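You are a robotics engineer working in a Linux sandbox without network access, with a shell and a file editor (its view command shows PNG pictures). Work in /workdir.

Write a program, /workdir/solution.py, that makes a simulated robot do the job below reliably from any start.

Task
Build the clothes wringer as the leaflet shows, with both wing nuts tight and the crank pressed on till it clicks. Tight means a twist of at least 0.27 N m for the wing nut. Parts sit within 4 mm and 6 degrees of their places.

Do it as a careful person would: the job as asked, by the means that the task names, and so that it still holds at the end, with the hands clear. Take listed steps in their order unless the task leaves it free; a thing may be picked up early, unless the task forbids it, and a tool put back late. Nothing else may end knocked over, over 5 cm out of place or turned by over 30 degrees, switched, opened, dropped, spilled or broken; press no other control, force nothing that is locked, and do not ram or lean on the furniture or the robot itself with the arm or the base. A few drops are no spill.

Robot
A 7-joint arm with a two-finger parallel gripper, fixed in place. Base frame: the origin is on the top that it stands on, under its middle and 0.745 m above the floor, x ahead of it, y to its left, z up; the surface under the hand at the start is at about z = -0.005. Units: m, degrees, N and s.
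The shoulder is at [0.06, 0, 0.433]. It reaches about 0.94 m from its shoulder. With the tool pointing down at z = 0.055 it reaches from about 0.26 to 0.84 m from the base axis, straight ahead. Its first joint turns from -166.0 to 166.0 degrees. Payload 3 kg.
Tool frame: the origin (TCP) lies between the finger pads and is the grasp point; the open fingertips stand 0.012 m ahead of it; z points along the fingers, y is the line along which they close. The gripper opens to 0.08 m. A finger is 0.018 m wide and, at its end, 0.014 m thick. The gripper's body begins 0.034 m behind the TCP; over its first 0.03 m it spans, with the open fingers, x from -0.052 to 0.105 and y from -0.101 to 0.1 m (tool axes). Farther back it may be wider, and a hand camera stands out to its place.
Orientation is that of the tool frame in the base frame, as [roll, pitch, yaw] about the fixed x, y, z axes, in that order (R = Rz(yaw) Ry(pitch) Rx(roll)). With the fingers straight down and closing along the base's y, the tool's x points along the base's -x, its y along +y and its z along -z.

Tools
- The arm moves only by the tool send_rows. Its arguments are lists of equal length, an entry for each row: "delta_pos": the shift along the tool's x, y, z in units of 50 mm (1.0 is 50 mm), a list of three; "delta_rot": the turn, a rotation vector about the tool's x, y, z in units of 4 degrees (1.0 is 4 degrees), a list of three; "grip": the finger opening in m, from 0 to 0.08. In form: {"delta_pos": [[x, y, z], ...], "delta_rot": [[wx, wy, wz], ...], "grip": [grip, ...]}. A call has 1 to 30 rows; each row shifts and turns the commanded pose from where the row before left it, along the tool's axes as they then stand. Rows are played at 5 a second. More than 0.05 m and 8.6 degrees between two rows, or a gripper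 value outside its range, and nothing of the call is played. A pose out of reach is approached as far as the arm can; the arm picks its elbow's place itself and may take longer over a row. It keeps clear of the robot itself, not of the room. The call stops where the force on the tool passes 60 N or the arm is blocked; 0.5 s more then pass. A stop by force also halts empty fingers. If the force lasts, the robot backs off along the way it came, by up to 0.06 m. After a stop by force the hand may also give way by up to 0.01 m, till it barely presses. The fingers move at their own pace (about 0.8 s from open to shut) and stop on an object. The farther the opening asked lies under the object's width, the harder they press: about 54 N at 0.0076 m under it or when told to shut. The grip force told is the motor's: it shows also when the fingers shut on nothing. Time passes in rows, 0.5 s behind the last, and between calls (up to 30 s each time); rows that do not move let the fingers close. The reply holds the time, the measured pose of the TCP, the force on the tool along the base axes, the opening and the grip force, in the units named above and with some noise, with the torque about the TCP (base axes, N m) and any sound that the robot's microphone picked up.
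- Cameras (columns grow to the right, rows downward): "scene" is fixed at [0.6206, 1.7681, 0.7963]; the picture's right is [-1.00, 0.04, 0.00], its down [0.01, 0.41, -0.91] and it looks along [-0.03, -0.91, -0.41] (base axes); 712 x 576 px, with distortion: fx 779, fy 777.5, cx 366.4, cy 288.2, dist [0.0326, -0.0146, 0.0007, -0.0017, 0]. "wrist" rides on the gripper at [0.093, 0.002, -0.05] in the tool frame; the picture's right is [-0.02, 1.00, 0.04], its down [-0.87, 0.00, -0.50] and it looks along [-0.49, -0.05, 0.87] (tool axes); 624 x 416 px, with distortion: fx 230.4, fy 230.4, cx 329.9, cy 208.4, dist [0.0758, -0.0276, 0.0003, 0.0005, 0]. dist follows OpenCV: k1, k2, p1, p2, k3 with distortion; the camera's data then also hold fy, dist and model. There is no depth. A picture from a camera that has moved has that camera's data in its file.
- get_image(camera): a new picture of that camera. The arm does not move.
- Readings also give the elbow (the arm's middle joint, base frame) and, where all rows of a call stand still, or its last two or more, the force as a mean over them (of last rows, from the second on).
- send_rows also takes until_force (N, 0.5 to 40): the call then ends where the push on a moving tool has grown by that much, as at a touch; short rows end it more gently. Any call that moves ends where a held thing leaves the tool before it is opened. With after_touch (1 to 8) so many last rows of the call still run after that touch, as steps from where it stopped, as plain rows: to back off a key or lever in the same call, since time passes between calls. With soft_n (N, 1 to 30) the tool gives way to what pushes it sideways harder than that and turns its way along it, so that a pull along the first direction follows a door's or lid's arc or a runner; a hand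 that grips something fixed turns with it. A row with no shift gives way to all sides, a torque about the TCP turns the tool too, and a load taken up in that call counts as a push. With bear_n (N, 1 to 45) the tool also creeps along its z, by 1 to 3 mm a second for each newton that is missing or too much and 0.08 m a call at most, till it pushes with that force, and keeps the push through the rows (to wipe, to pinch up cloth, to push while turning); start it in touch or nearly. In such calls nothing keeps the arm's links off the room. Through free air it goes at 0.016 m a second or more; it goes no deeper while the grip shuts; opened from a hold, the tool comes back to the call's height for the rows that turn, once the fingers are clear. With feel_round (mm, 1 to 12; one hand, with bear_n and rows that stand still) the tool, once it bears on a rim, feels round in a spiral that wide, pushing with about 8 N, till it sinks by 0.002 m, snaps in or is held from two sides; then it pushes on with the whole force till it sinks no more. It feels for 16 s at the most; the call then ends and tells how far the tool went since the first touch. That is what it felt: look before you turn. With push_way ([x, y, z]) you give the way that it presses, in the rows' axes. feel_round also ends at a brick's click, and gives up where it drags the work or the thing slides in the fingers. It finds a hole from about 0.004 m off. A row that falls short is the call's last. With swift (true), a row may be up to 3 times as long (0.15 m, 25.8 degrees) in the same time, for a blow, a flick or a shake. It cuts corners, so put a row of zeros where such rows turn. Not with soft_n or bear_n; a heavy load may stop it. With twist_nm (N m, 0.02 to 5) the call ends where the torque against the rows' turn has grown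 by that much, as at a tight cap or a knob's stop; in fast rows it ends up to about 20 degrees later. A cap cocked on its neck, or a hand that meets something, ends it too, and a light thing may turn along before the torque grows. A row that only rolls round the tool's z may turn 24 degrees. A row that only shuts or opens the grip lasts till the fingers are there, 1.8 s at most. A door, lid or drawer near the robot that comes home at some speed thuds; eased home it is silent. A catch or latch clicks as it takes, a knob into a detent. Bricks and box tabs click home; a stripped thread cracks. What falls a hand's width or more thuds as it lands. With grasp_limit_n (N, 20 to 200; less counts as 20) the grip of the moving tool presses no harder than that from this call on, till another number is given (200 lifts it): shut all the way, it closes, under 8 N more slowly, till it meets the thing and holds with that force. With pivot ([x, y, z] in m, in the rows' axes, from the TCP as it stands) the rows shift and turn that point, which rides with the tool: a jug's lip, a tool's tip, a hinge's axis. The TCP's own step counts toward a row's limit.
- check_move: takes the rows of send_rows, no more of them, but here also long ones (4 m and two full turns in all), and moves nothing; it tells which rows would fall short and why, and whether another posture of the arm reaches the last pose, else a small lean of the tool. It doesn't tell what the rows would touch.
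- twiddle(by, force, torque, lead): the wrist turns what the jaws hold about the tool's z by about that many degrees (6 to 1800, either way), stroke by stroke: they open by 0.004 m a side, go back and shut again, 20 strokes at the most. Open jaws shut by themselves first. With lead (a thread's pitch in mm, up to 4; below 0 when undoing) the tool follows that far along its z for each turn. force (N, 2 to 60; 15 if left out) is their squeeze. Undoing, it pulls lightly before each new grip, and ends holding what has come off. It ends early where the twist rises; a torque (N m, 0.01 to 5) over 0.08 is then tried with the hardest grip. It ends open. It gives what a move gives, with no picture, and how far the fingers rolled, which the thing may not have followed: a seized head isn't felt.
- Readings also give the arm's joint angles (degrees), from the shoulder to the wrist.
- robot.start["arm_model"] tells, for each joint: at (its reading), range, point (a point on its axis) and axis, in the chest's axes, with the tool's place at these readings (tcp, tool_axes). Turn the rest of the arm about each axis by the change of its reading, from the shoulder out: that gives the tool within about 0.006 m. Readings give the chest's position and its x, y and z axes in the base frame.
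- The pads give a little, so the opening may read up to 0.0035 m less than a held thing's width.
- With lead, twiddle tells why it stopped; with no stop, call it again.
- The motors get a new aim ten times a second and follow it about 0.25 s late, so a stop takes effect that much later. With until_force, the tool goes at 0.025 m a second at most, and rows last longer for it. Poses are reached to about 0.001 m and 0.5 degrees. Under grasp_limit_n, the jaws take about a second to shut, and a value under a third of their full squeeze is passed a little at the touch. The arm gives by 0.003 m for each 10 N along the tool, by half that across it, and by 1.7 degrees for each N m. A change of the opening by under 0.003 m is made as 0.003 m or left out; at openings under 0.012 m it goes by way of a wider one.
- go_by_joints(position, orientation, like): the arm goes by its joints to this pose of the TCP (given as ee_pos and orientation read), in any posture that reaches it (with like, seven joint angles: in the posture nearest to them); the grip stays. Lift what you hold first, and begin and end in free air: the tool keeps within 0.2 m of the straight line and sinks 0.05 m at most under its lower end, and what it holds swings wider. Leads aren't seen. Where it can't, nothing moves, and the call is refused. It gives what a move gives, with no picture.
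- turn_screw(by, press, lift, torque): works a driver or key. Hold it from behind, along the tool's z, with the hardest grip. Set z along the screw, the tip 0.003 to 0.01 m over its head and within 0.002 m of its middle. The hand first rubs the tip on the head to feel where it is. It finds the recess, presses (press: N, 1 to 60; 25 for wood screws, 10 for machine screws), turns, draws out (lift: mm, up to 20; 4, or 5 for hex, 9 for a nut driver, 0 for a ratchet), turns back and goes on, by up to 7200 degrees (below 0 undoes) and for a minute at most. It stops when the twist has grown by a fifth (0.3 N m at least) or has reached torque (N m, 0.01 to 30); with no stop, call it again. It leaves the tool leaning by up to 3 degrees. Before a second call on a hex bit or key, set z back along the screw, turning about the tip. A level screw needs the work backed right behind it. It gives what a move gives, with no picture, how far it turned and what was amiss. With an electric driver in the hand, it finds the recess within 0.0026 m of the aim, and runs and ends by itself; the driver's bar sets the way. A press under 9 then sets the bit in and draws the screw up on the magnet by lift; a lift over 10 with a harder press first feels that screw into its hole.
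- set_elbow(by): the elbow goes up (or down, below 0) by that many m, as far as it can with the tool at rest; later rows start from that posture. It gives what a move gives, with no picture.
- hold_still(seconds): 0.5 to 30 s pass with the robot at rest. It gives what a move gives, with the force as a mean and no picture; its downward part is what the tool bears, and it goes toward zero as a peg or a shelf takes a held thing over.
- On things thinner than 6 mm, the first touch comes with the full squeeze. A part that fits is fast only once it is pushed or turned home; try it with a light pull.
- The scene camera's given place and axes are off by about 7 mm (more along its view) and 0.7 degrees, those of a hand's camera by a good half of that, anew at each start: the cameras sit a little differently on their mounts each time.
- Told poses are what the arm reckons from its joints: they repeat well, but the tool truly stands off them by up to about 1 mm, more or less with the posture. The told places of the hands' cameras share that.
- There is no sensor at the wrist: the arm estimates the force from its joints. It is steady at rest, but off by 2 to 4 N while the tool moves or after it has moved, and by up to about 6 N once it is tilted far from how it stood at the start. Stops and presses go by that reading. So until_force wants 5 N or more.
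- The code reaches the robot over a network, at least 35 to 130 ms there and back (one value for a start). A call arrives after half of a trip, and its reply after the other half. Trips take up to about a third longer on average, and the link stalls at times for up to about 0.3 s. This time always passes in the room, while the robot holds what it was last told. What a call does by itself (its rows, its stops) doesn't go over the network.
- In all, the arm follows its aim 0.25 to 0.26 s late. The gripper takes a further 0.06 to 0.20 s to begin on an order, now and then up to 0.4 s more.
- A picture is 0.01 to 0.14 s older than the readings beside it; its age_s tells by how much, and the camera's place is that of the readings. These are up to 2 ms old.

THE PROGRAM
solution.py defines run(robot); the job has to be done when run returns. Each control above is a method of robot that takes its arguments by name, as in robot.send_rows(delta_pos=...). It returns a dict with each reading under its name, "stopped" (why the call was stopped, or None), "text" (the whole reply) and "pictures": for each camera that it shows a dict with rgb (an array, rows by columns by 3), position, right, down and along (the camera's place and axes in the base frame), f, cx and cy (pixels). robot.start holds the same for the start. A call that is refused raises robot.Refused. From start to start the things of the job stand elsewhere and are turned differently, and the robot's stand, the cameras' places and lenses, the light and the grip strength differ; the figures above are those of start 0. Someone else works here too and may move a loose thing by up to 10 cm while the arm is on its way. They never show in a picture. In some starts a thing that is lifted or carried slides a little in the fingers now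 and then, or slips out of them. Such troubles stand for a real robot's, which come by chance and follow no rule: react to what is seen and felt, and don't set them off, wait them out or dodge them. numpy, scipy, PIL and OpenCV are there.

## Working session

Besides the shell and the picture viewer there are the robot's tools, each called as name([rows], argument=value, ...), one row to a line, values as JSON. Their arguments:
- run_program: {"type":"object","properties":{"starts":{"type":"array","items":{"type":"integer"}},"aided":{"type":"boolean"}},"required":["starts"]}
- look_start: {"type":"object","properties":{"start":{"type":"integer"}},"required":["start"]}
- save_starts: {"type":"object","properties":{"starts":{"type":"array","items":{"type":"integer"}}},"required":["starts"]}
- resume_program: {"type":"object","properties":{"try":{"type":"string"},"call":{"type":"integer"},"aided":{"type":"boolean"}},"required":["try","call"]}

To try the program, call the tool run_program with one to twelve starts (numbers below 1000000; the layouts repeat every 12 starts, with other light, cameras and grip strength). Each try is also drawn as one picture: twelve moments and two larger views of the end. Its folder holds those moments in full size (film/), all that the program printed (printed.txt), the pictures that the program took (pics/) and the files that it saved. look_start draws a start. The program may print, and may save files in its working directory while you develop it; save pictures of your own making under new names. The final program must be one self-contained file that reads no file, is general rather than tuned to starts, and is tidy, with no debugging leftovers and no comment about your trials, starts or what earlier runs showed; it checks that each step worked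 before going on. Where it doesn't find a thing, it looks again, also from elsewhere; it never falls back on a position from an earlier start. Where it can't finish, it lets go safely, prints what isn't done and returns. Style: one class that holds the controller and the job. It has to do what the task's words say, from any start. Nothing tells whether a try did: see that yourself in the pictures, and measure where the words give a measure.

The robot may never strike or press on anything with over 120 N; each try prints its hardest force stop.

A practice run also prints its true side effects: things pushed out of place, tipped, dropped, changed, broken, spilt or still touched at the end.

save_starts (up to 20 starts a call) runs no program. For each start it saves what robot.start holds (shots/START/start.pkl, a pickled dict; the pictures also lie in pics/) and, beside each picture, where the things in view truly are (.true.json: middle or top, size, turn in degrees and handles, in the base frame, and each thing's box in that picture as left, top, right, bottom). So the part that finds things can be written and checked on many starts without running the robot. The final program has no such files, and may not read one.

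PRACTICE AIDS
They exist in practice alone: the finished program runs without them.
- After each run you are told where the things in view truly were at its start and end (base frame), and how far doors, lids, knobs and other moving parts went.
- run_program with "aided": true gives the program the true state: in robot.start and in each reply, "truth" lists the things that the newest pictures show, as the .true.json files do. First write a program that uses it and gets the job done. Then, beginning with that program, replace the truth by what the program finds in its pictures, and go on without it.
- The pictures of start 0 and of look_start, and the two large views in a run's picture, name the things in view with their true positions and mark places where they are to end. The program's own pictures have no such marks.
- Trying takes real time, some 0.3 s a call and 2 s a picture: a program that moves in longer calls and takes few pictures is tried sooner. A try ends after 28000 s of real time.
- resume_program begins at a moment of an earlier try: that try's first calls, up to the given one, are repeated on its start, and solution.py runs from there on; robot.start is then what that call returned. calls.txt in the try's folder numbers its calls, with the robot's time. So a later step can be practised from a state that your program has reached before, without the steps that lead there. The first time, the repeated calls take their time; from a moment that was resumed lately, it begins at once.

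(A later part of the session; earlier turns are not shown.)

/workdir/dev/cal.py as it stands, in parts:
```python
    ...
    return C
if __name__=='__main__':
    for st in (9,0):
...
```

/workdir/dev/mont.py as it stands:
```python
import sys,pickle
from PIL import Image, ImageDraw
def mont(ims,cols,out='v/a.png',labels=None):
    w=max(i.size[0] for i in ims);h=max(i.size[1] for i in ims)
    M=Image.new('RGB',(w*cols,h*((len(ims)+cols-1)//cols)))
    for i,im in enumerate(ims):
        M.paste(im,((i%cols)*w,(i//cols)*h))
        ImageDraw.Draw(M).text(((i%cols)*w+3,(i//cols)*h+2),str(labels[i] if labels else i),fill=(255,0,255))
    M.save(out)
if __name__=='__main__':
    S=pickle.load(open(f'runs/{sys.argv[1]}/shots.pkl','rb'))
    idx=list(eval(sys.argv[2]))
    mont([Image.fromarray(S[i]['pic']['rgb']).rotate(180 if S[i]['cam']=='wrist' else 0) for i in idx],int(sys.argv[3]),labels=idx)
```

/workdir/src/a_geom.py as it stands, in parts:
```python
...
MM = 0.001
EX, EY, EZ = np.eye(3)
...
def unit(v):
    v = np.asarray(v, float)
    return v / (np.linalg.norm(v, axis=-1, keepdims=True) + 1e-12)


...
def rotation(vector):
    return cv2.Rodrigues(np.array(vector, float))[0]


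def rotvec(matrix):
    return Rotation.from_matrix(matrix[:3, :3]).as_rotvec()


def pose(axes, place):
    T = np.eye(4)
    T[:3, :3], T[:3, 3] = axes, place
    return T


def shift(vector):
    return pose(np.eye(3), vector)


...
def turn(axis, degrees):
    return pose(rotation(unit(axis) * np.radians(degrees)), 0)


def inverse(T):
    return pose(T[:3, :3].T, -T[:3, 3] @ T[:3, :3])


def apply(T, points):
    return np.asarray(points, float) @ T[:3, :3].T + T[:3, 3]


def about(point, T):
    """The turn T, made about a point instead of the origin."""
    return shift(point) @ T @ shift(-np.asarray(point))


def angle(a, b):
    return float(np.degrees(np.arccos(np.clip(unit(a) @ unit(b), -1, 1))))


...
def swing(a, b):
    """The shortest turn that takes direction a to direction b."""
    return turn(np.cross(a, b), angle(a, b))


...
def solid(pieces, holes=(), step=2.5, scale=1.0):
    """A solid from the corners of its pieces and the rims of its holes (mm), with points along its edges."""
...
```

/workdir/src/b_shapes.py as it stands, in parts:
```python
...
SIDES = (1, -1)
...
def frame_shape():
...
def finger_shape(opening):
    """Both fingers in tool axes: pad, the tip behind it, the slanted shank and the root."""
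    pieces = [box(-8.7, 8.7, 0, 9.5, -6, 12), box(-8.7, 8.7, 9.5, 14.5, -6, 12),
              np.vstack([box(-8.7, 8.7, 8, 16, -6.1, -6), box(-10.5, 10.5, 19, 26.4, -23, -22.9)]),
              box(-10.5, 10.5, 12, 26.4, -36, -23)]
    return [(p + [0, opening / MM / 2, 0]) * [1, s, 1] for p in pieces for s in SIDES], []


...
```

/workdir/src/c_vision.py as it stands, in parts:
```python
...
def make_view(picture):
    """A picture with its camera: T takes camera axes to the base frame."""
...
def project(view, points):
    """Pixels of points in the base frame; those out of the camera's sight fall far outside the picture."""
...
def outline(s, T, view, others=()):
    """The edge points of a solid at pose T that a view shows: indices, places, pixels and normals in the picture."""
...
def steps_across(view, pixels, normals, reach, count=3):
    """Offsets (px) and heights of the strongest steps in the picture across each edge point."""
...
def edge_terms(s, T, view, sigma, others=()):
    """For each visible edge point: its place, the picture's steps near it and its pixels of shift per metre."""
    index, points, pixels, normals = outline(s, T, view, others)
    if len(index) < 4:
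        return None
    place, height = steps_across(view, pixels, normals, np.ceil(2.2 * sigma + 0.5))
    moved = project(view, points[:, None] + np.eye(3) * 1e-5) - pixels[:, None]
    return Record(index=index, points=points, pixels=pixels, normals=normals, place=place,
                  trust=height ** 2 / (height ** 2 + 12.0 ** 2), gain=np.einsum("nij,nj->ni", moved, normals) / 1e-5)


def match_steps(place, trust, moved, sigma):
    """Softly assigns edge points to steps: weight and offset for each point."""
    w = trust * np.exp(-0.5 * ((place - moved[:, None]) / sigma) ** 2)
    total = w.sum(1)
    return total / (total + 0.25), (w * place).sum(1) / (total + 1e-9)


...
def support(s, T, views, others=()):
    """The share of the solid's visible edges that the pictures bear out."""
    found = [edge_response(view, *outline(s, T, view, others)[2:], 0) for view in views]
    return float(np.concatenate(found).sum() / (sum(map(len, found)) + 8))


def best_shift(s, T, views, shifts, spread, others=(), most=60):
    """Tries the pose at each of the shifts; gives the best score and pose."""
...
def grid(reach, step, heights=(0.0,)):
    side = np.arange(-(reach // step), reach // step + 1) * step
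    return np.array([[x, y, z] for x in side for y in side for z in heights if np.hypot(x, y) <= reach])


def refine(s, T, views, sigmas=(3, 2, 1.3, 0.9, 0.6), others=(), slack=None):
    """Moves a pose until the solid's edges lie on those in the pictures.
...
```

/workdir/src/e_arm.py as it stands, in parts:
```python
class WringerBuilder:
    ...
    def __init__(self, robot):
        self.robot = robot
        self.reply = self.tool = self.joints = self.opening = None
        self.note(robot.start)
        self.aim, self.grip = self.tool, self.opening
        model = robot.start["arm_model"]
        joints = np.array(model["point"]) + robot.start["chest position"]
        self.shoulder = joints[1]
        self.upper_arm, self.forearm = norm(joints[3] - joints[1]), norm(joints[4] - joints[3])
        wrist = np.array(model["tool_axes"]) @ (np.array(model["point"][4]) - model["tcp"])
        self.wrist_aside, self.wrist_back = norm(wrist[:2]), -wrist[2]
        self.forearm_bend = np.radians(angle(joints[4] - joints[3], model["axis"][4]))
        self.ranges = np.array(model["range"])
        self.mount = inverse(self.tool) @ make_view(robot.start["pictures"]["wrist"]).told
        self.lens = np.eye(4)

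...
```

```bash
cd /workdir && sed -i 's/self.aim, self.grip = self.tool, self.opening/self.aim, self.grip = self.tool, min(self.opening, 0.08)/' src/e_arm.py
cat > dev/L.py <<'EOF'
import sys,pickle,glob,json,time,os
sys.path.insert(0,'/workdir/dev')
from mont import mont, Image
for _f in sorted(glob.glob('/workdir/src/*.py')): exec(compile(open(_f).read(),_f,'exec')) if not os.path.basename(_f)[0] in 'efghijk' else None
exec(compile(''.join(open(_f).read() for _f in sorted(glob.glob('/workdir/src/[e-k]_*.py'))),'cls','exec'))
np.set_printoptions(precision=2,suppress=True,linewidth=220)
def log(*a): print(*a)
def shot(run,n):
    d=pickle.load(open(f'/workdir/runs/{run}/shots/{n:03d}.pkl','rb')); p=d['pic']; p['rgb']=cv2.imdecode(p['rgb'],1)
    v=make_view(p); v.tool=v.told@inverse(d['mount']); v.T=v.told@d['lens']; v.opening=d['opening']; v.mount=d['mount']; v.id=n; v.q=d['q']; v.lens=d['lens']
    return v
def shots(run): return [shot(run,i+1) for i in range(len(glob.glob(f'/workdir/runs/{run}/shots/*.pkl')))]
def truth(k):
    return json.load(open(glob.glob(f'/workdir/shots/{k}/pics/*scene.true.json')[0]))
def overlay(v,items,zoom=1,centre=None,rad=None,size=300,colour=(255,0,255),gamma=.8,occl=True):
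    if centre is None:
        h,w=v.rgb.shape[:2]; M=np.array([[-zoom,0,(w-1)*zoom],[0,-zoom,(h-1)*zoom]],float); sz=(int(w*zoom),int(h*zoom))
    else:
        uv=project(v,centre); r=rad*v.f/max(.02,(centre-v.T[:3,3])@v.T[:3,2]); z=size/(2*r); M=np.array([[-z,0,size/2+uv[0]*z],[0,-z,size/2+uv[1]*z]]); sz=(size,size)
    im=cv2.warpAffine(v.rgb,M,sz,flags=cv2.INTER_CUBIC); im=(255*(im/255.)**gamma).astype(np.uint8)
    for i,(s,T) in enumerate(items):
        _,_,px,n=outline(s,T,v,[o for j,o in enumerate(items) if j!=i] if occl else ())
        for p,q in zip(px@M[:,:2].T+M[:,2],n):
            t=np.array([-q[1],q[0]])*1.0; cv2.line(im,tuple(((p-t)*16).astype(int)),tuple(((p+t)*16).astype(int)),colour,1,cv2.LINE_AA,4)
    return Image.fromarray(im)
EOF
cat > /tmp/t.py <<'EOF'
import sys; sys.path.insert(0,'/workdir/dev')
from L import *
V=shots('007_start4')
mont([overlay(v,[],.75) for v in V],4)
print(truth(4))
EOF
python /tmp/t.py | cut -c1-900
```

```text
{'time_s': 0.0, 'things': [{'name': 'drip pan', 'centre': [0.624, 0.358, 0.011], 'size': [0.191, 0.056, 0.022], 'yaw': -34.0, 'tilt': 0, 'foot_top_z': [0.0, 0.022], 'box': [220, 280, 316, 353]}, {'name': 'drive roller', 'centre': [0.744, 0.156, 0.024], 'size': [0.04, 0.04, 0.266], 'yaw': -35.0, 'tilt': 90, 'foot_top_z': [0.001, 0.046], 'box': [184, 219, 317, 264]}, {'name': 'top roller', 'centre': [0.673, 0.193, 0.024], 'size': [0.04, 0.04, 0.246], 'yaw': -35.0, 'tilt': 90, 'foot_top_z': [0.001, 0.046], 'box': [215, 234, 340, 282]}, {'name': 'top bar', 'centre': [0.866, 0.081, 0.017], 'size': [0.25, 0.058, 0.03], 'yaw': 63.0, 'tilt': 15, 'foot_top_z': [-0.01, 0.044], 'box': [150, 209, 276, 246]}, {'name': 'feed shelf', 'centre': [0.424, 0.504, 0.013], 'size': [0.183, 0.036, 0.009], 'yaw': 148.0, 'tilt': 0, 'foot_top_z':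 [0.008, 0.017], 'box': [305, 356, 418, 441]}, {'name': 'bearing fork
```

View /workdir/v/a.png

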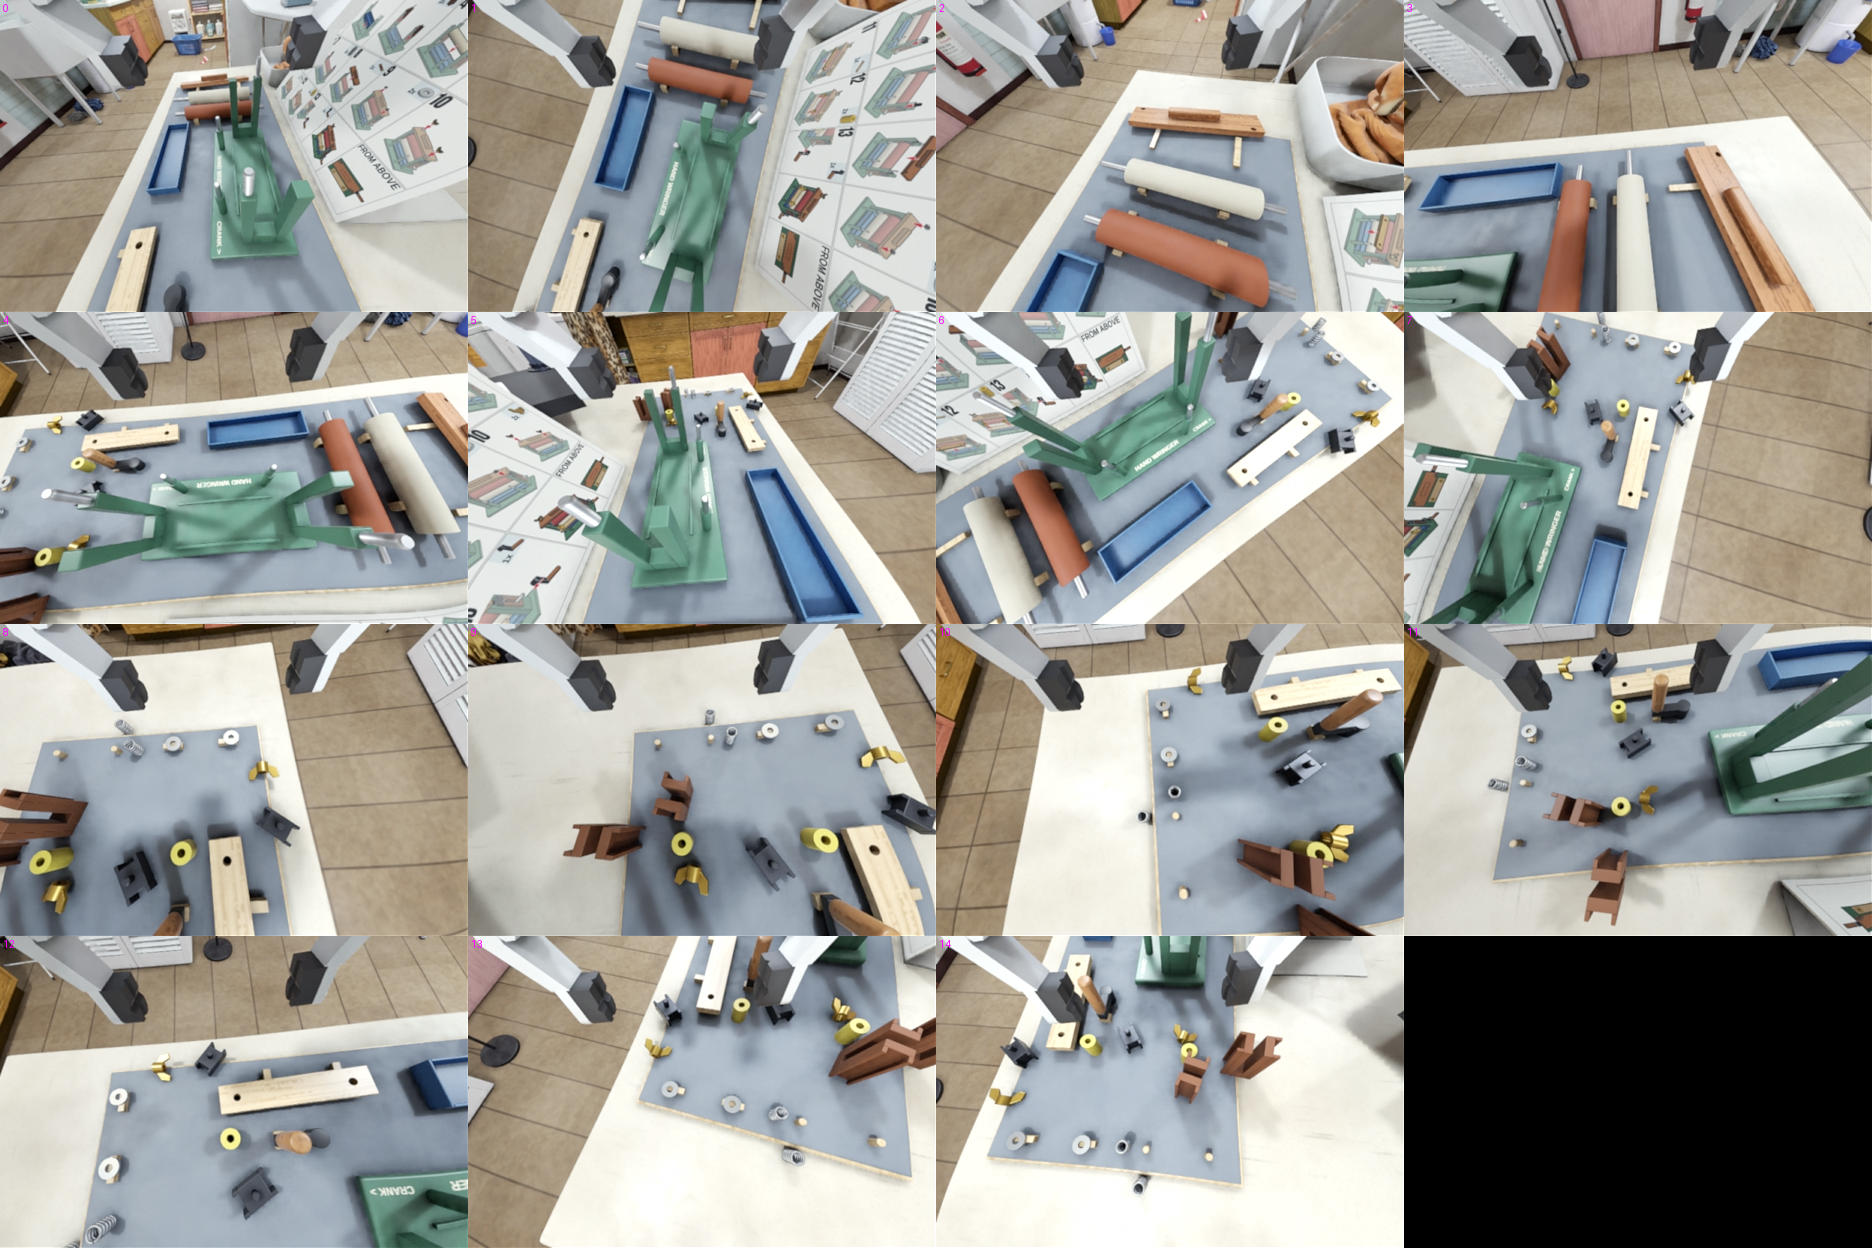

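```bash
cd /workdir && cat > src/d_find.py <<'EOF'


def calibrate(views, frame, scale, lens, sigmas):
    """Fits the frame's pose, the kit's size and the true seat of the hand's camera to the frame's edges."""
    spreads = np.r_[[20 * MM] * 3, np.radians([0.02, 0.02, 10]), [1.5 * MM] * 3, np.radians([0.2] * 3), 0.02]
    hold = np.diag(spreads ** -2.0)
    for sigma in sigmas:
        s, rows = solid(*frame_shape(), step=4, scale=scale), []
        for view in views:
            view.T = view.told @ lens
            if e := edge_terms(s, frame, view, sigma):
                arm, sight, axes = e.points - frame[:3, 3], e.points - view.T[:3, 3], view.T[:3, :3]
                rows.append((np.c_[e.gain, np.cross(arm, e.gain), -e.gain @ axes, -np.cross(sight, e.gain) @ axes,
                                   np.sum(arm * e.gain, 1)], e.place, e.trust))
        J, place, trust = (np.vstack(column) for column in zip(*rows))
        gone = np.r_[0, 0, 0, rotvec(swing(EZ, frame[:3, 2])), lens[:3, 3], rotvec(lens), 0]
        x = np.zeros(13)
        for _ in range(6):
            weight, offset = match_steps(place, trust, J @ x, sigma)
            weight = weight / sigma ** 2
            x = np.linalg.solve((J.T * weight) @ J + hold, J.T @ (weight * offset) - hold @ gone)
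        frame = shift(x[:3]) @ about(frame[:3, 3], pose(rotation(x[3:6]), 0)) @ frame
        lens, scale = lens @ pose(rotation(x[9:12]), x[6:9]), scale * (1 + x[12])
    for view in views:
        view.T = view.told @ lens
    return frame, scale, lens
EOF
cat > dev/t_cal.py <<'EOF'
from L import *
out={}
for k in [0,1,3,4,5,6,7,8,9,10,11]:
    run=f'007_start{k}'; V=shots(run); F=pickle.load(open(f'runs/{run}/info.pkl','rb'))['frame']
    for v in V: v.free[255:,:250]=False; v.free[255:,390:]=False
    t=time.process_time()
    s=solid(*frame_shape(),step=5)
    B=max((best_shift(s,F@turn(EZ,a),V[:1],grid(.04,.003,(-.008,0,.008)),3,most=150) for a in (-6,-4,-2,0,2,4,6)),key=lambda b:b[0])
    F1=refine(s,B[1],V[:1],(5,4,3,2,1.3),slack=(np.eye(3),(50,50,50,.1,.1,30)))
    F2,sc,lens=calibrate(V[:8],F1,1.0,np.eye(4),(9,7,5,4,3,2,1.5,1,.7,.6,.6))
    t=time.process_time()-t
    F3,sc3,lens3=calibrate([V[i] for i in (0,1,4,6)],F1,1.0,np.eye(4),(9,7,5,4,3,2,1.5,1,.7,.6,.6))
    F4,sc4,lens4=calibrate(V,F2,sc,lens,(1,.7,.6,.6))
    s=solid(*frame_shape(),step=5,scale=sc)
    print(k,round(B[0],2),(F1-F)[:3,3]/MM,(F2-F1)[:3,3]/MM,'sc',round(sc,4),round(sc3,4),round(sc4,4),'lens',lens[:3,3]/MM,np.degrees(rotvec(lens)),'dF',(F3-F2)[:3,3]/MM,(F4-F2)[:3,3]/MM,'dl',(lens3-lens)[:3,3]/MM,round(support(s,F4,V[:8]),2),'tilt',round(angle(F2[:3,2],EZ),2),'z',round(F2[2,3]/MM,1),truth(k)['things'][0]['foot_top_z'][0],round(t,1))
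    out[k]=(F4,sc4,lens4)
pickle.dump(out,open('dev/cal007.pkl','wb'))
EOF
python dev/t_cal.py
```

```text
0 0.69 [ -6.45 -29.05  -4.55] [-1.18  0.05  5.38] sc 1.0014 1.0039 1.0014 lens [-2.74  3.11 -4.62] [ 0.02  0.26 -0.46] dF [-0.06 -0.3   0.41] [ 0.   -0.02 -0.01] dl [-0.4   0.32 -1.24] 0.59 tilt 0.01 z 4.8 0.004 1.1
1 0.61 [  7.99   0.67 -11.48] [-6.69  4.27 15.48] sc 0.9692 0.9712 0.9687 lens [-0.85  4.61 -5.9 ] [ 0.2  -0.37  0.59] dF [-0.07 -0.21 -0.2 ] [-0.01  0.04 -0.15] dl [-0.42 -0.05 -0.23] 0.53 tilt 0.06 z 8.0 0.007 1.1
3 0.65 [-14.28 -37.04  -4.13] [-2.53  2.61  0.76] sc 1.0107 1.0121 1.0102 lens [-0.2  -2.16 -5.87] [-0.2   0.15 -0.05] dF [-0.14 -0.04  0.49] [ 0.03 -0.02  0.12] dl [-0.12  0.42 -0.97] 0.55 tilt 0.02 z 0.6 0.0 1.1
4 0.62 [-14.79 -20.43  14.72] [  3.75  -5.68 -18.97] sc 1.0417 1.0413 1.0407 lens [-1.46 -5.61  6.98] [-0.02 -0.13  0.46] dF [-0.17  0.15  0.58] [ 0.09 -0.03  0.06] dl [ 0.41  0.18 -0.67] 0.56 tilt 0.07 z -0.2 0.0 1.0
5 0.64 [-14.68 -12.12  -2.51] [ 3.72 -1.94  4.25] sc 0.9842 0.9868 0.9833 lens [-0.11  1.37  4.36] [-0.74  0.21 -0.11] dF [-0.11 -0.15  0.93] [ 0.02 -0.06  0.18] dl [-0.15  0.66 -1.6 ] 0.53 tilt 0.06 z 5.7 0.006 1.0
6 0.68 [-15.29  17.88  12.99] [ 4.7   0.15 -6.67] sc 1.0228 1.0275 1.0258 lens [0.49 1.55 1.85] [ 0.23  0.45 -0.22] dF [-0.07 -0.4   0.41] [-0.11  0.23 -0.04] dl [-1.22  0.31 -1.51] 0.57 tilt 0.03 z 10.3 0.008 1.0
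7 0.59 [16.18 20.15 -0.98] [-0.74  2.86  5.17] sc 0.9677 0.9701 0.9677 lens [-2.76 -1.41  3.49] [-0.02  0.26  0.27] dF [-0.11  0.07 -0.01] [ 0.07 -0.06 -0.08] dl [-0.28  0.13 -0.52] 0.55 tilt 0.03 z 8.2 0.007 1.1
8 0.66 [-14.06 -31.15   2.33] [ 6.13 -2.38 -2.12] sc 0.9813 0.984 0.9815 lens [ 3.34 -0.03 11.34] [-0.31 -0.12 -0.22] dF [-0.25 -0.18  0.83] [-0.05  0.07 -0.1 ] dl [-0.09  0.44 -1.64] 0.59 tilt 0.07 z 4.2 0.003 1.0
9 0.69 [ 7.36 -8.65 16.5 ] [  7.98  -2.57 -10.63] sc 1.0206 1.0219 1.0206 lens [ 0.72 -0.47  7.52] [ 0.14  0.44 -0.41] dF [ 0.09 -0.11  0.44] [-0.02  0.03 -0.06] dl [-0.18  0.23 -0.84] 0.57 tilt 0.04 z 9.9 0.009 1.0
10 0.68 [-12.27  14.21  -7.35] [-0.64  0.54  7.15] sc 0.9894 0.9902 0.9897 lens [-1.98  3.5  -2.11] [-0.02  0.29  0.13] dF [-0.06 -0.12  0.48] [-0.02 -0.   -0.07] dl [-0.11  0.36 -0.67] 0.56 tilt 0.04 z 3.8 0.003 1.0
11 0.72 [ 24.16 -31.01  -5.01] [-5.59  6.57  8.2 ] sc 0.9861 0.9867 0.9865 lens [ 1.05 -0.76 -6.38] [-0.08  0.14 -0.24] dF [ 0.11 -0.05  0.09] [-0.03 -0.04  0.  ] dl [-0.63  0.24 -0.3 ] 0.56 tilt 0.04 z 7.2 0.007 1.1
```

```bash
cd /workdir && cat >> dev/L.py <<'EOF'
def load7(k):
    V=shots(f'007_start{k}'); F,sc,lens=pickle.load(open('/workdir/dev/cal007.pkl','rb'))[k]
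    for v in V: v.T=v.told@lens; v.lens=lens
    return V,F,sc
K7=[0,1,3,4,5,6,7,8,9,10,11]
EOF
cat > /tmp/t.py <<'EOF'
import sys; sys.path.insert(0,'/workdir/dev')
from L import *
ims=[]
s=solid(*finger_shape(.08),step=1)
for k in (0,4,8):
    V,F,sc=load7(k); v=V[9]; print(v.f,(v.mount@v.lens)[:3,3]/MM,v.opening)
    for sg in (1,-1):
        c=apply(v.tool,[0,sg*.052,-.008])
        ims.append(overlay(v,[],centre=c,rad=.026,size=450)); ims.append(overlay(v,[(s,v.tool)],centre=c,rad=.026,size=450))
mont(ims,4)
EOF
python /tmp/t.py
```

```text
230.4 [ 92.7  -1.1 -56. ] 0.08
202.8 [ 84.79  -4.54 -38.82] 0.0799
244.9 [ 81.7    0.14 -42.79] 0.08
```

View /workdir/v/a.png

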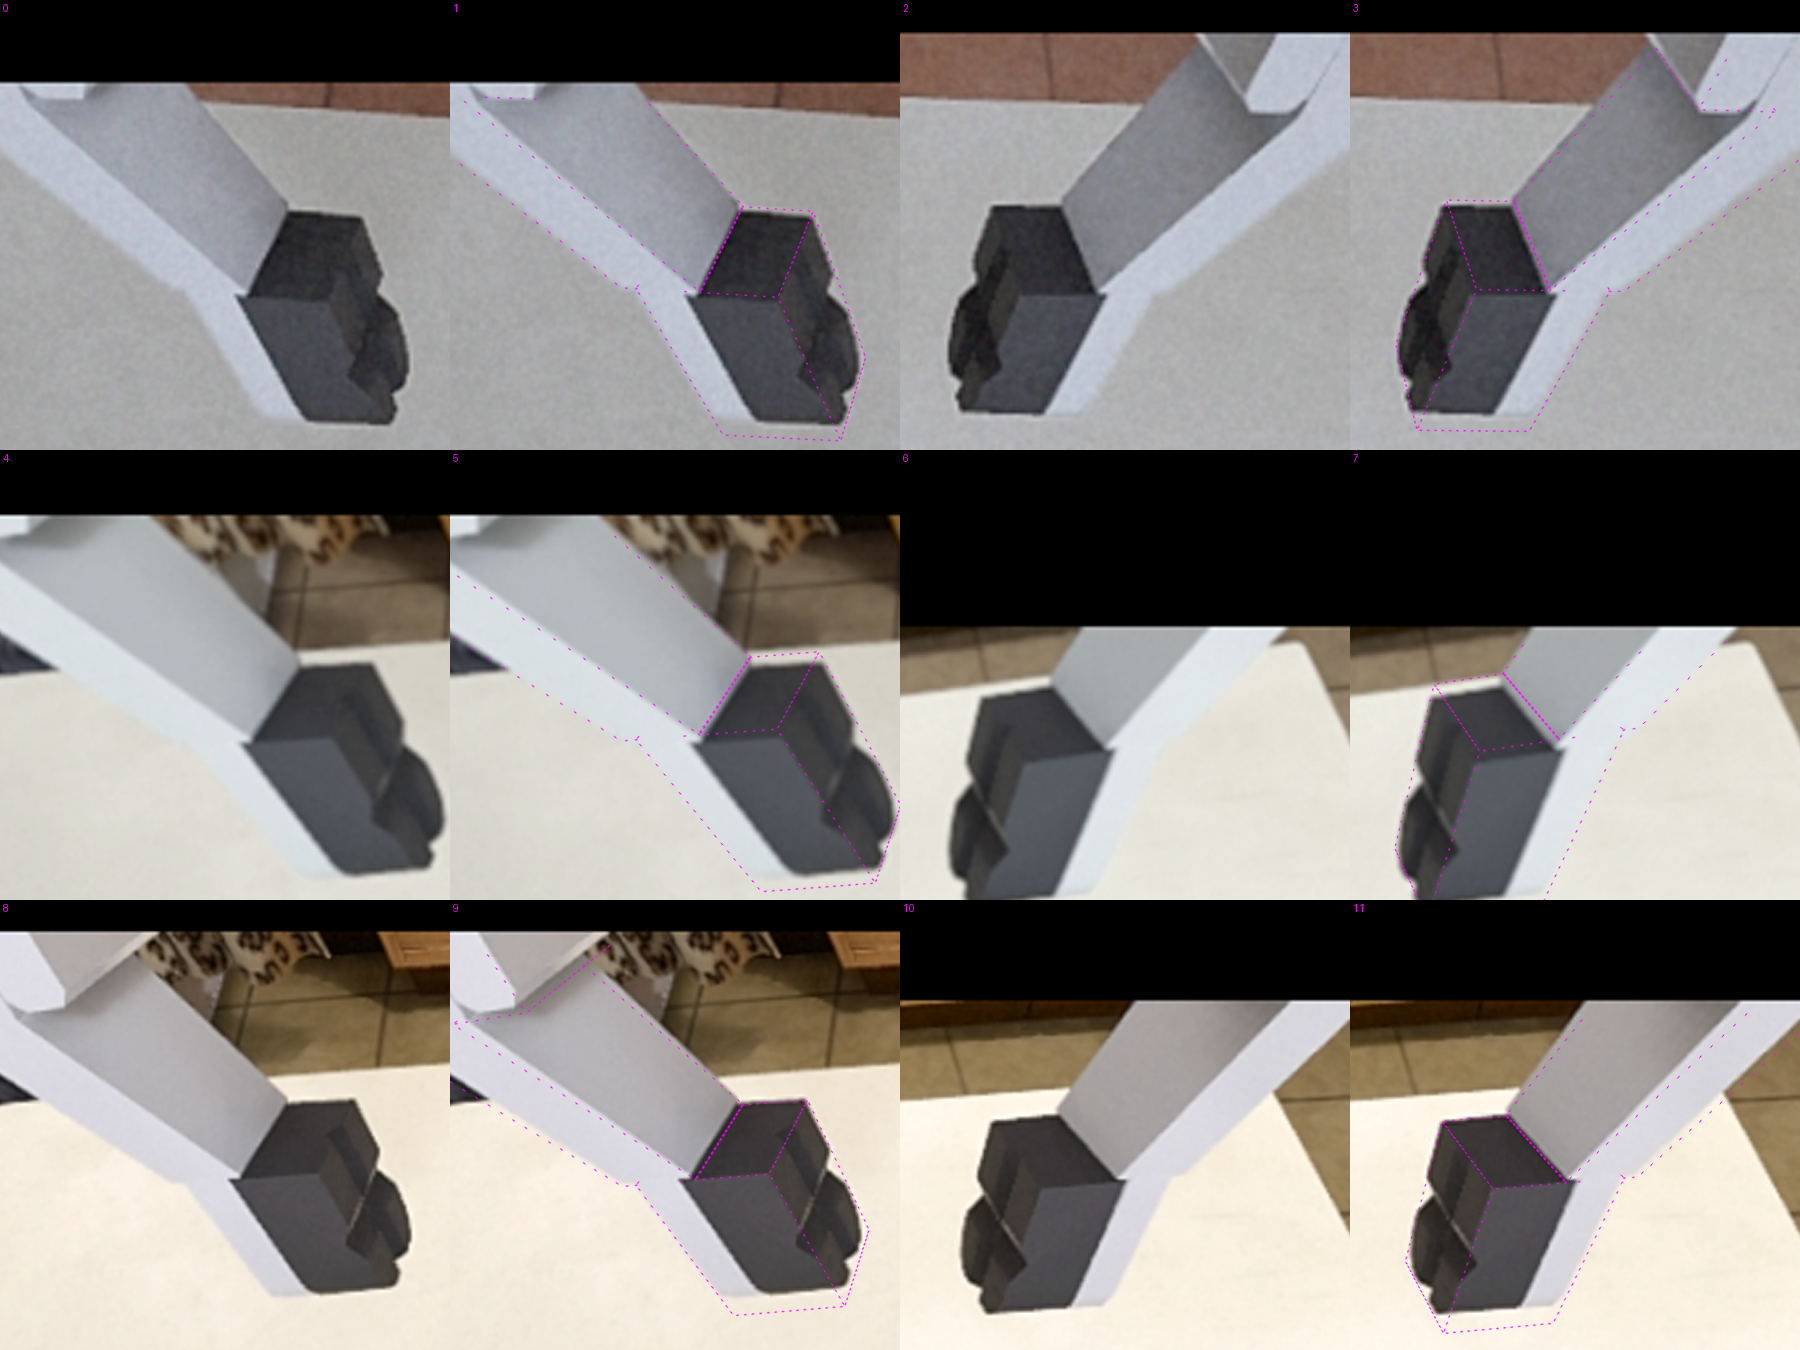

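```bash
cd /workdir && cat > dev/d_pad.py <<'EOF'
from L import *
def marks(P,opening=.08):
    a,b,top,tip,w,far=P
    L=[((-w,1.5,top),(-w,7,top)),((-7,a,top),(7,a,top)),((w,b,-4),(w,b,6)),((6.7,2,tip),(6.7,8.5,tip)),((-w,far,-5),(-w,far,1))]
    pts=np.vstack([np.linspace(p,q,8) for p,q in L])*MM; al=np.repeat([unit(np.subtract(q,p)) for p,q in L],8,0)
    return np.vstack([(pts+[0,opening/2,0])*[1,s,1] for s in SIDES]),np.vstack([al*[1,s,1] for s in SIDES])
def terms(v,P,sg):
    p,al=marks(P); p=apply(v.tool,p); px=project(v,p); n=unit((project(v,p+al@v.tool[:3,:3].T*MM)-px)[:,::-1]*[1,-1])
    pl,h=steps_across(v,px,n,np.ceil(2.2*sg+.5)); g=np.einsum('nij,nj->ni',project(v,p[:,None]+np.eye(3)*1e-5)-px[:,None],n)/1e-5
    return Record(points=p,place=pl,trust=h**2/(h**2+30**2),gain=g)
if __name__=='__main__':
    P=np.array([8.6,9.9,-5.6,10.8,8.7,0]); D={k:load7(k) for k in K7}
    for k in K7: D[k]=(D[k][0][6:12],)+D[k][1:]
    off={k:np.zeros(3) for k in K7}
    for sg in (3,2,1.5,1,.7,.6,.6):
        Js=[];Pl=[];Tr=[];n=6+3*11
        for i,k in enumerate(K7):
            for v in D[k][0]:
                e=terms(v,P,sg); J=np.zeros((80,n)); g=e.gain@v.tool[:3,:3]
                for j in range(6): J[:,j]=(g*(marks(P+np.eye(6)[j])[0]-marks(P)[0])).sum(1)
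                J[:,6+3*i:9+3*i]=-g*MM; Js.append(J);Pl.append(e.place);Tr.append(e.trust)
        J=np.vstack(Js);Pl=np.vstack(Pl);Tr=np.vstack(Tr);x=np.zeros(n);reg=np.r_[[.01]*4,100,.01,np.ones(33)*1];gone=np.r_[np.zeros(6),np.concatenate([off[k] for k in K7])]
        for it in range(6):
            w,r=match_steps(Pl,Tr,J@x,sg); x=np.linalg.solve((J.T*w)@J+np.diag(reg),J.T@(w*r)-reg*gone)
        P+=x[:6]
        for i,k in enumerate(K7):
            d=x[6+3*i:9+3*i]; off[k]+=d
            for v in D[k][0]: v.T=shift(v.tool[:3,:3]@d*MM)@v.T
    print(P,w.mean(),np.sqrt((w*(r-J@x)**2).sum()/w.sum()))
    res=(w*(r-J@x)).reshape(11,6,10,8).sum((1,3))/w.reshape(11,6,10,8).sum((1,3))
    for i,k in enumerate(K7): print(k,off[k],res[i])
EOF
python dev/d_pad.py
```

```text
[ 8.35  9.66 -6.03 10.67  8.29  0.07] 0.7232787161915624 0.2595900876479214
0 [ 0.16 -0.38 -0.5 ] [-0.21  0.02 -0.11  0.35  0.25  0.13 -0.11  0.08  0.02 -0.12]
1 [ 0.29 -0.23  0.02] [-0.01 -0.06  0.04 -0.39 -0.19 -0.41 -0.14 -0.    0.19  0.53]
3 [ 0.17 -0.13 -0.08] [ 0.04 -0.02  0.06 -0.14 -0.18 -0.13 -0.1  -0.02  0.22  0.31]
4 [ 0.1  -0.25 -0.91] [-0.21 -0.49  0.2  -0.16  0.21 -0.6  -0.2   0.07 -0.1   0.18]
5 [ 0.17  0.2  -0.58] [-0.21 -0.26  0.16 -0.16  0.04 -0.34 -0.23  0.09 -0.02  0.23]
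6 [-0.16 -0.17  1.84] [-0.07 -0.1   0.    0.17  0.2   0.01  0.03  0.04 -0.07 -0.17]
7 [-0.09 -0.28  0.1 ] [-0.   -0.2  -0.   -0.03  0.17 -0.24 -0.09 -0.02  0.09  0.15]
8 [ 0.02 -0.24  0.22] [-0.22 -0.11 -0.06  0.34  0.46  0.09 -0.06  0.09 -0.14 -0.26]
9 [-0.04 -0.25 -0.28] [-0.14 -0.1   0.09 -0.01 -0.06 -0.23 -0.11 -0.01  0.12  0.22]
10 [-0.52 -0.16  0.46] [-0.31 -0.02  0.09 -0.17 -0.08 -0.22 -0.1   0.12 -0.16 -0.01]
11 [ 0.18 -0.42 -0.29] [-0.    0.1   0.03  0.13 -0.17  0.12 -0.05 -0.05  0.12  0.14]
```

```bash
cd /workdir && cat > dev/t_cal2.py <<'EOF'
from d_pad import *
P=np.array([8.35,9.66,-6.03,10.67,8.29,0.07])
def cal2(views, frame, scale, lens, sigmas, intr=1, wf=1.):
    spreads = np.r_[[20 * MM] * 3, np.radians([0.02, 0.02, 10]), [3 * MM] * 3, np.radians([0.3] * 3), 0.02, np.array([.01,2,2,.02])*intr+1e-9]
    hold = np.diag(spreads ** -2.0); tot=np.zeros(4)
    for sigma in sigmas:
        s, rows = solid(*frame_shape(), step=4, scale=scale), []
        for view in views:
            view.T = view.told @ lens
            for fing,e in enumerate((edge_terms(s, frame, view, sigma),terms(view,P,sigma))):
                if e is None: continue
                arm, sight, axes = e.points - frame[:3, 3], e.points - view.T[:3, 3], view.T[:3, :3]
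                c=sight@axes; g=e.gain@axes; rad=(g[:,:2]*c[:,:2]).sum(1); r2=(c[:,:2]**2).sum(1)/c[:,2]**2
                m=1-fing
                rows.append((np.c_[e.gain*m, np.cross(arm, e.gain)*m, -g, -np.cross(sight, e.gain) @ axes,
                                   np.sum(arm * e.gain, 1)*m, rad, g[:,:2]*c[:,2:]/view.f, rad*r2], e.place, e.trust, np.full((len(c),1),wf if fing else 1)))
        J, place, trust, ww = (np.vstack(column) for column in zip(*rows))
        gone = np.r_[0, 0, 0, rotvec(swing(EZ, frame[:3, 2])), lens[:3, 3], rotvec(lens), 0, tot]
        x = np.zeros(17)
        for _ in range(6):
            weight, offset = match_steps(place, trust, J @ x, sigma)
            weight = weight / sigma ** 2*ww[:,0]
            x = np.linalg.solve((J.T * weight) @ J + hold, J.T @ (weight * offset) - hold @ gone)
        frame = shift(x[:3]) @ about(frame[:3, 3], pose(rotation(x[3:6]), 0)) @ frame
        lens, scale = lens @ pose(rotation(x[9:12]), x[6:9]), scale * (1 + x[12]); tot+=x[13:]
        for v in views: v.K[0,0]*=1+x[13]; v.K[1,1]*=1+x[13]; v.K[:2,2]+=x[14:16]; v.dist[0]+=x[16]
    return frame, scale, lens, tot, np.sqrt((weight*(offset-J@x)**2).sum()/weight.sum()), weight.mean()*sigma**2
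for k in K7:
  for intr in (0,1):
    V,F,sc=load7(k)
    for v in V: v.free[255:,:250]=False; v.free[255:,390:]=False
    F2,s2,l2,tot,rms,w=cal2(V[:8],F,sc,V[0].lens,(2,1.5,1,.7,.6,.6,.6),intr)
    print(k,(F2-F)[:3,3]/MM,'z',round(F2[2,3]/MM,1),truth(k)['things'][0]['foot_top_z'][0],round(s2,4),(l2-V[0].lens)[:3,3]/MM,tot*[100,1,1,100],round(rms,3),round(w,3))
EOF
python dev/t_cal2.py
```

```text
0 [-0.07 -0.01  0.32] z 5.1 0.004 1.0021 [-0.53  0.08 -0.44] [ 0. -0.  0.  0.] 0.387 0.635
0 [-0.02  0.03  0.01] z 4.8 0.004 1.0019 [-0.56  0.14 -0.67] [ 0.19 -0.53  0.24  0.07] 0.382 0.638
1 [ 0.02 -0.05 -0.1 ] z 7.8 0.007 0.9689 [-0.37 -0.42  0.02] [-0. -0. -0. -0.] 0.465 0.547
1 [-0.01 -0.05  0.24] z 8.1 0.007 0.969 [-0.27 -0.49  0.83] [-0.42 -1.03  0.62 -0.75] 0.456 0.549
3 [-0.05  0.03 -0.1 ] z 0.6 0.0 1.0107 [-0.08 -0.2  -0.08] [-0. -0.  0.  0.] 0.429 0.594
3 [-0.09 -0.03  0.02] z 0.8 0.0 1.0111 [-0.1  -0.23  0.31] [-0.4  -0.39 -0.04 -0.02] 0.425 0.596
4 [-0.12 -0.07  0.36] z 0.2 0.0 1.0429 [-0.1   0.39 -0.88] [-0. -0.  0.  0.] 0.457 0.587
4 [-0.21 -0.05  0.64] z 0.5 0.0 1.0431 [ 0.01  0.37 -0.19] [-0.57 -0.85  0.59 -0.23] 0.443 0.593
5 [-0.04  0.02 -0.03] z 5.9 0.006 0.9848 [ 0.48  0.22 -0.57] [-0. -0.  0.  0.] 0.403 0.601
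5 [-0.1  -0.    0.08] z 6.0 0.006 0.9853 [0.5  0.19 0.  ] [-0.57 -0.58  0.2  -0.1 ] 0.397 0.603
6 [ 0.12 -0.25 -0.97] z 9.3 0.008 1.023 [-0.61 -1.    1.85] [-0. -0. -0.  0.] 0.404 0.638
6 [ 0.06 -0.26 -0.98] z 9.3 0.008 1.0247 [-0.69 -1.15  1.24] [-0.07 -0.19 -1.39  0.46] 0.398 0.643
7 [-0.08  0.02 -0.  ] z 8.1 0.007 0.9672 [-0.51 -0.05  0.18] [-0. -0.  0.  0.] 0.384 0.624
7 [-0.12  0.01  0.09] z 8.2 0.007 0.9675 [-0.5  -0.1   0.49] [-0.38 -0.15  0.1   0.04] 0.382 0.626
8 [ 0.05 -0.01 -0.05] z 4.1 0.003 0.9808 [-0.41 -0.14  0.24] [-0. -0.  0.  0.] 0.403 0.631
8 [ 0.01  0.02 -0.02] z 4.1 0.003 0.9807 [-0.32 -0.13  0.47] [-0.15 -0.64  0.44 -0.14] 0.4 0.633
9 [ 0.04 -0.04  0.25] z 10.1 0.009 1.0206 [-0.46  0.23 -0.19] [-0. -0.  0.  0.] 0.43 0.599
9 [ 0.02 -0.03  0.12] z 9.9 0.009 1.0205 [-0.41  0.26 -0.11] [-0.13 -0.37  0.41  0.15] 0.428 0.602
10 [ 0.06 -0.03 -0.05] z 3.7 0.003 0.9887 [-0.32  0.23  0.58] [-0. -0. -0.  0.] 0.394 0.628
10 [-0.04 -0.06  0.32] z 4.1 0.003 0.9903 [-0.29  0.15  1.35] [-0.83 -0.42 -0.18  0.02] 0.39 0.631
11 [-0.06  0.02  0.33] z 7.5 0.007 0.9866 [-0.49 -0.09 -0.25] [-0. -0.  0.  0.] 0.395 0.628
11 [-0.01 -0.01  0.04] z 7.2 0.007 0.9869 [-0.64 -0.04 -0.33] [-0.08 -0.25 -0.05  0.31] 0.388 0.631
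```

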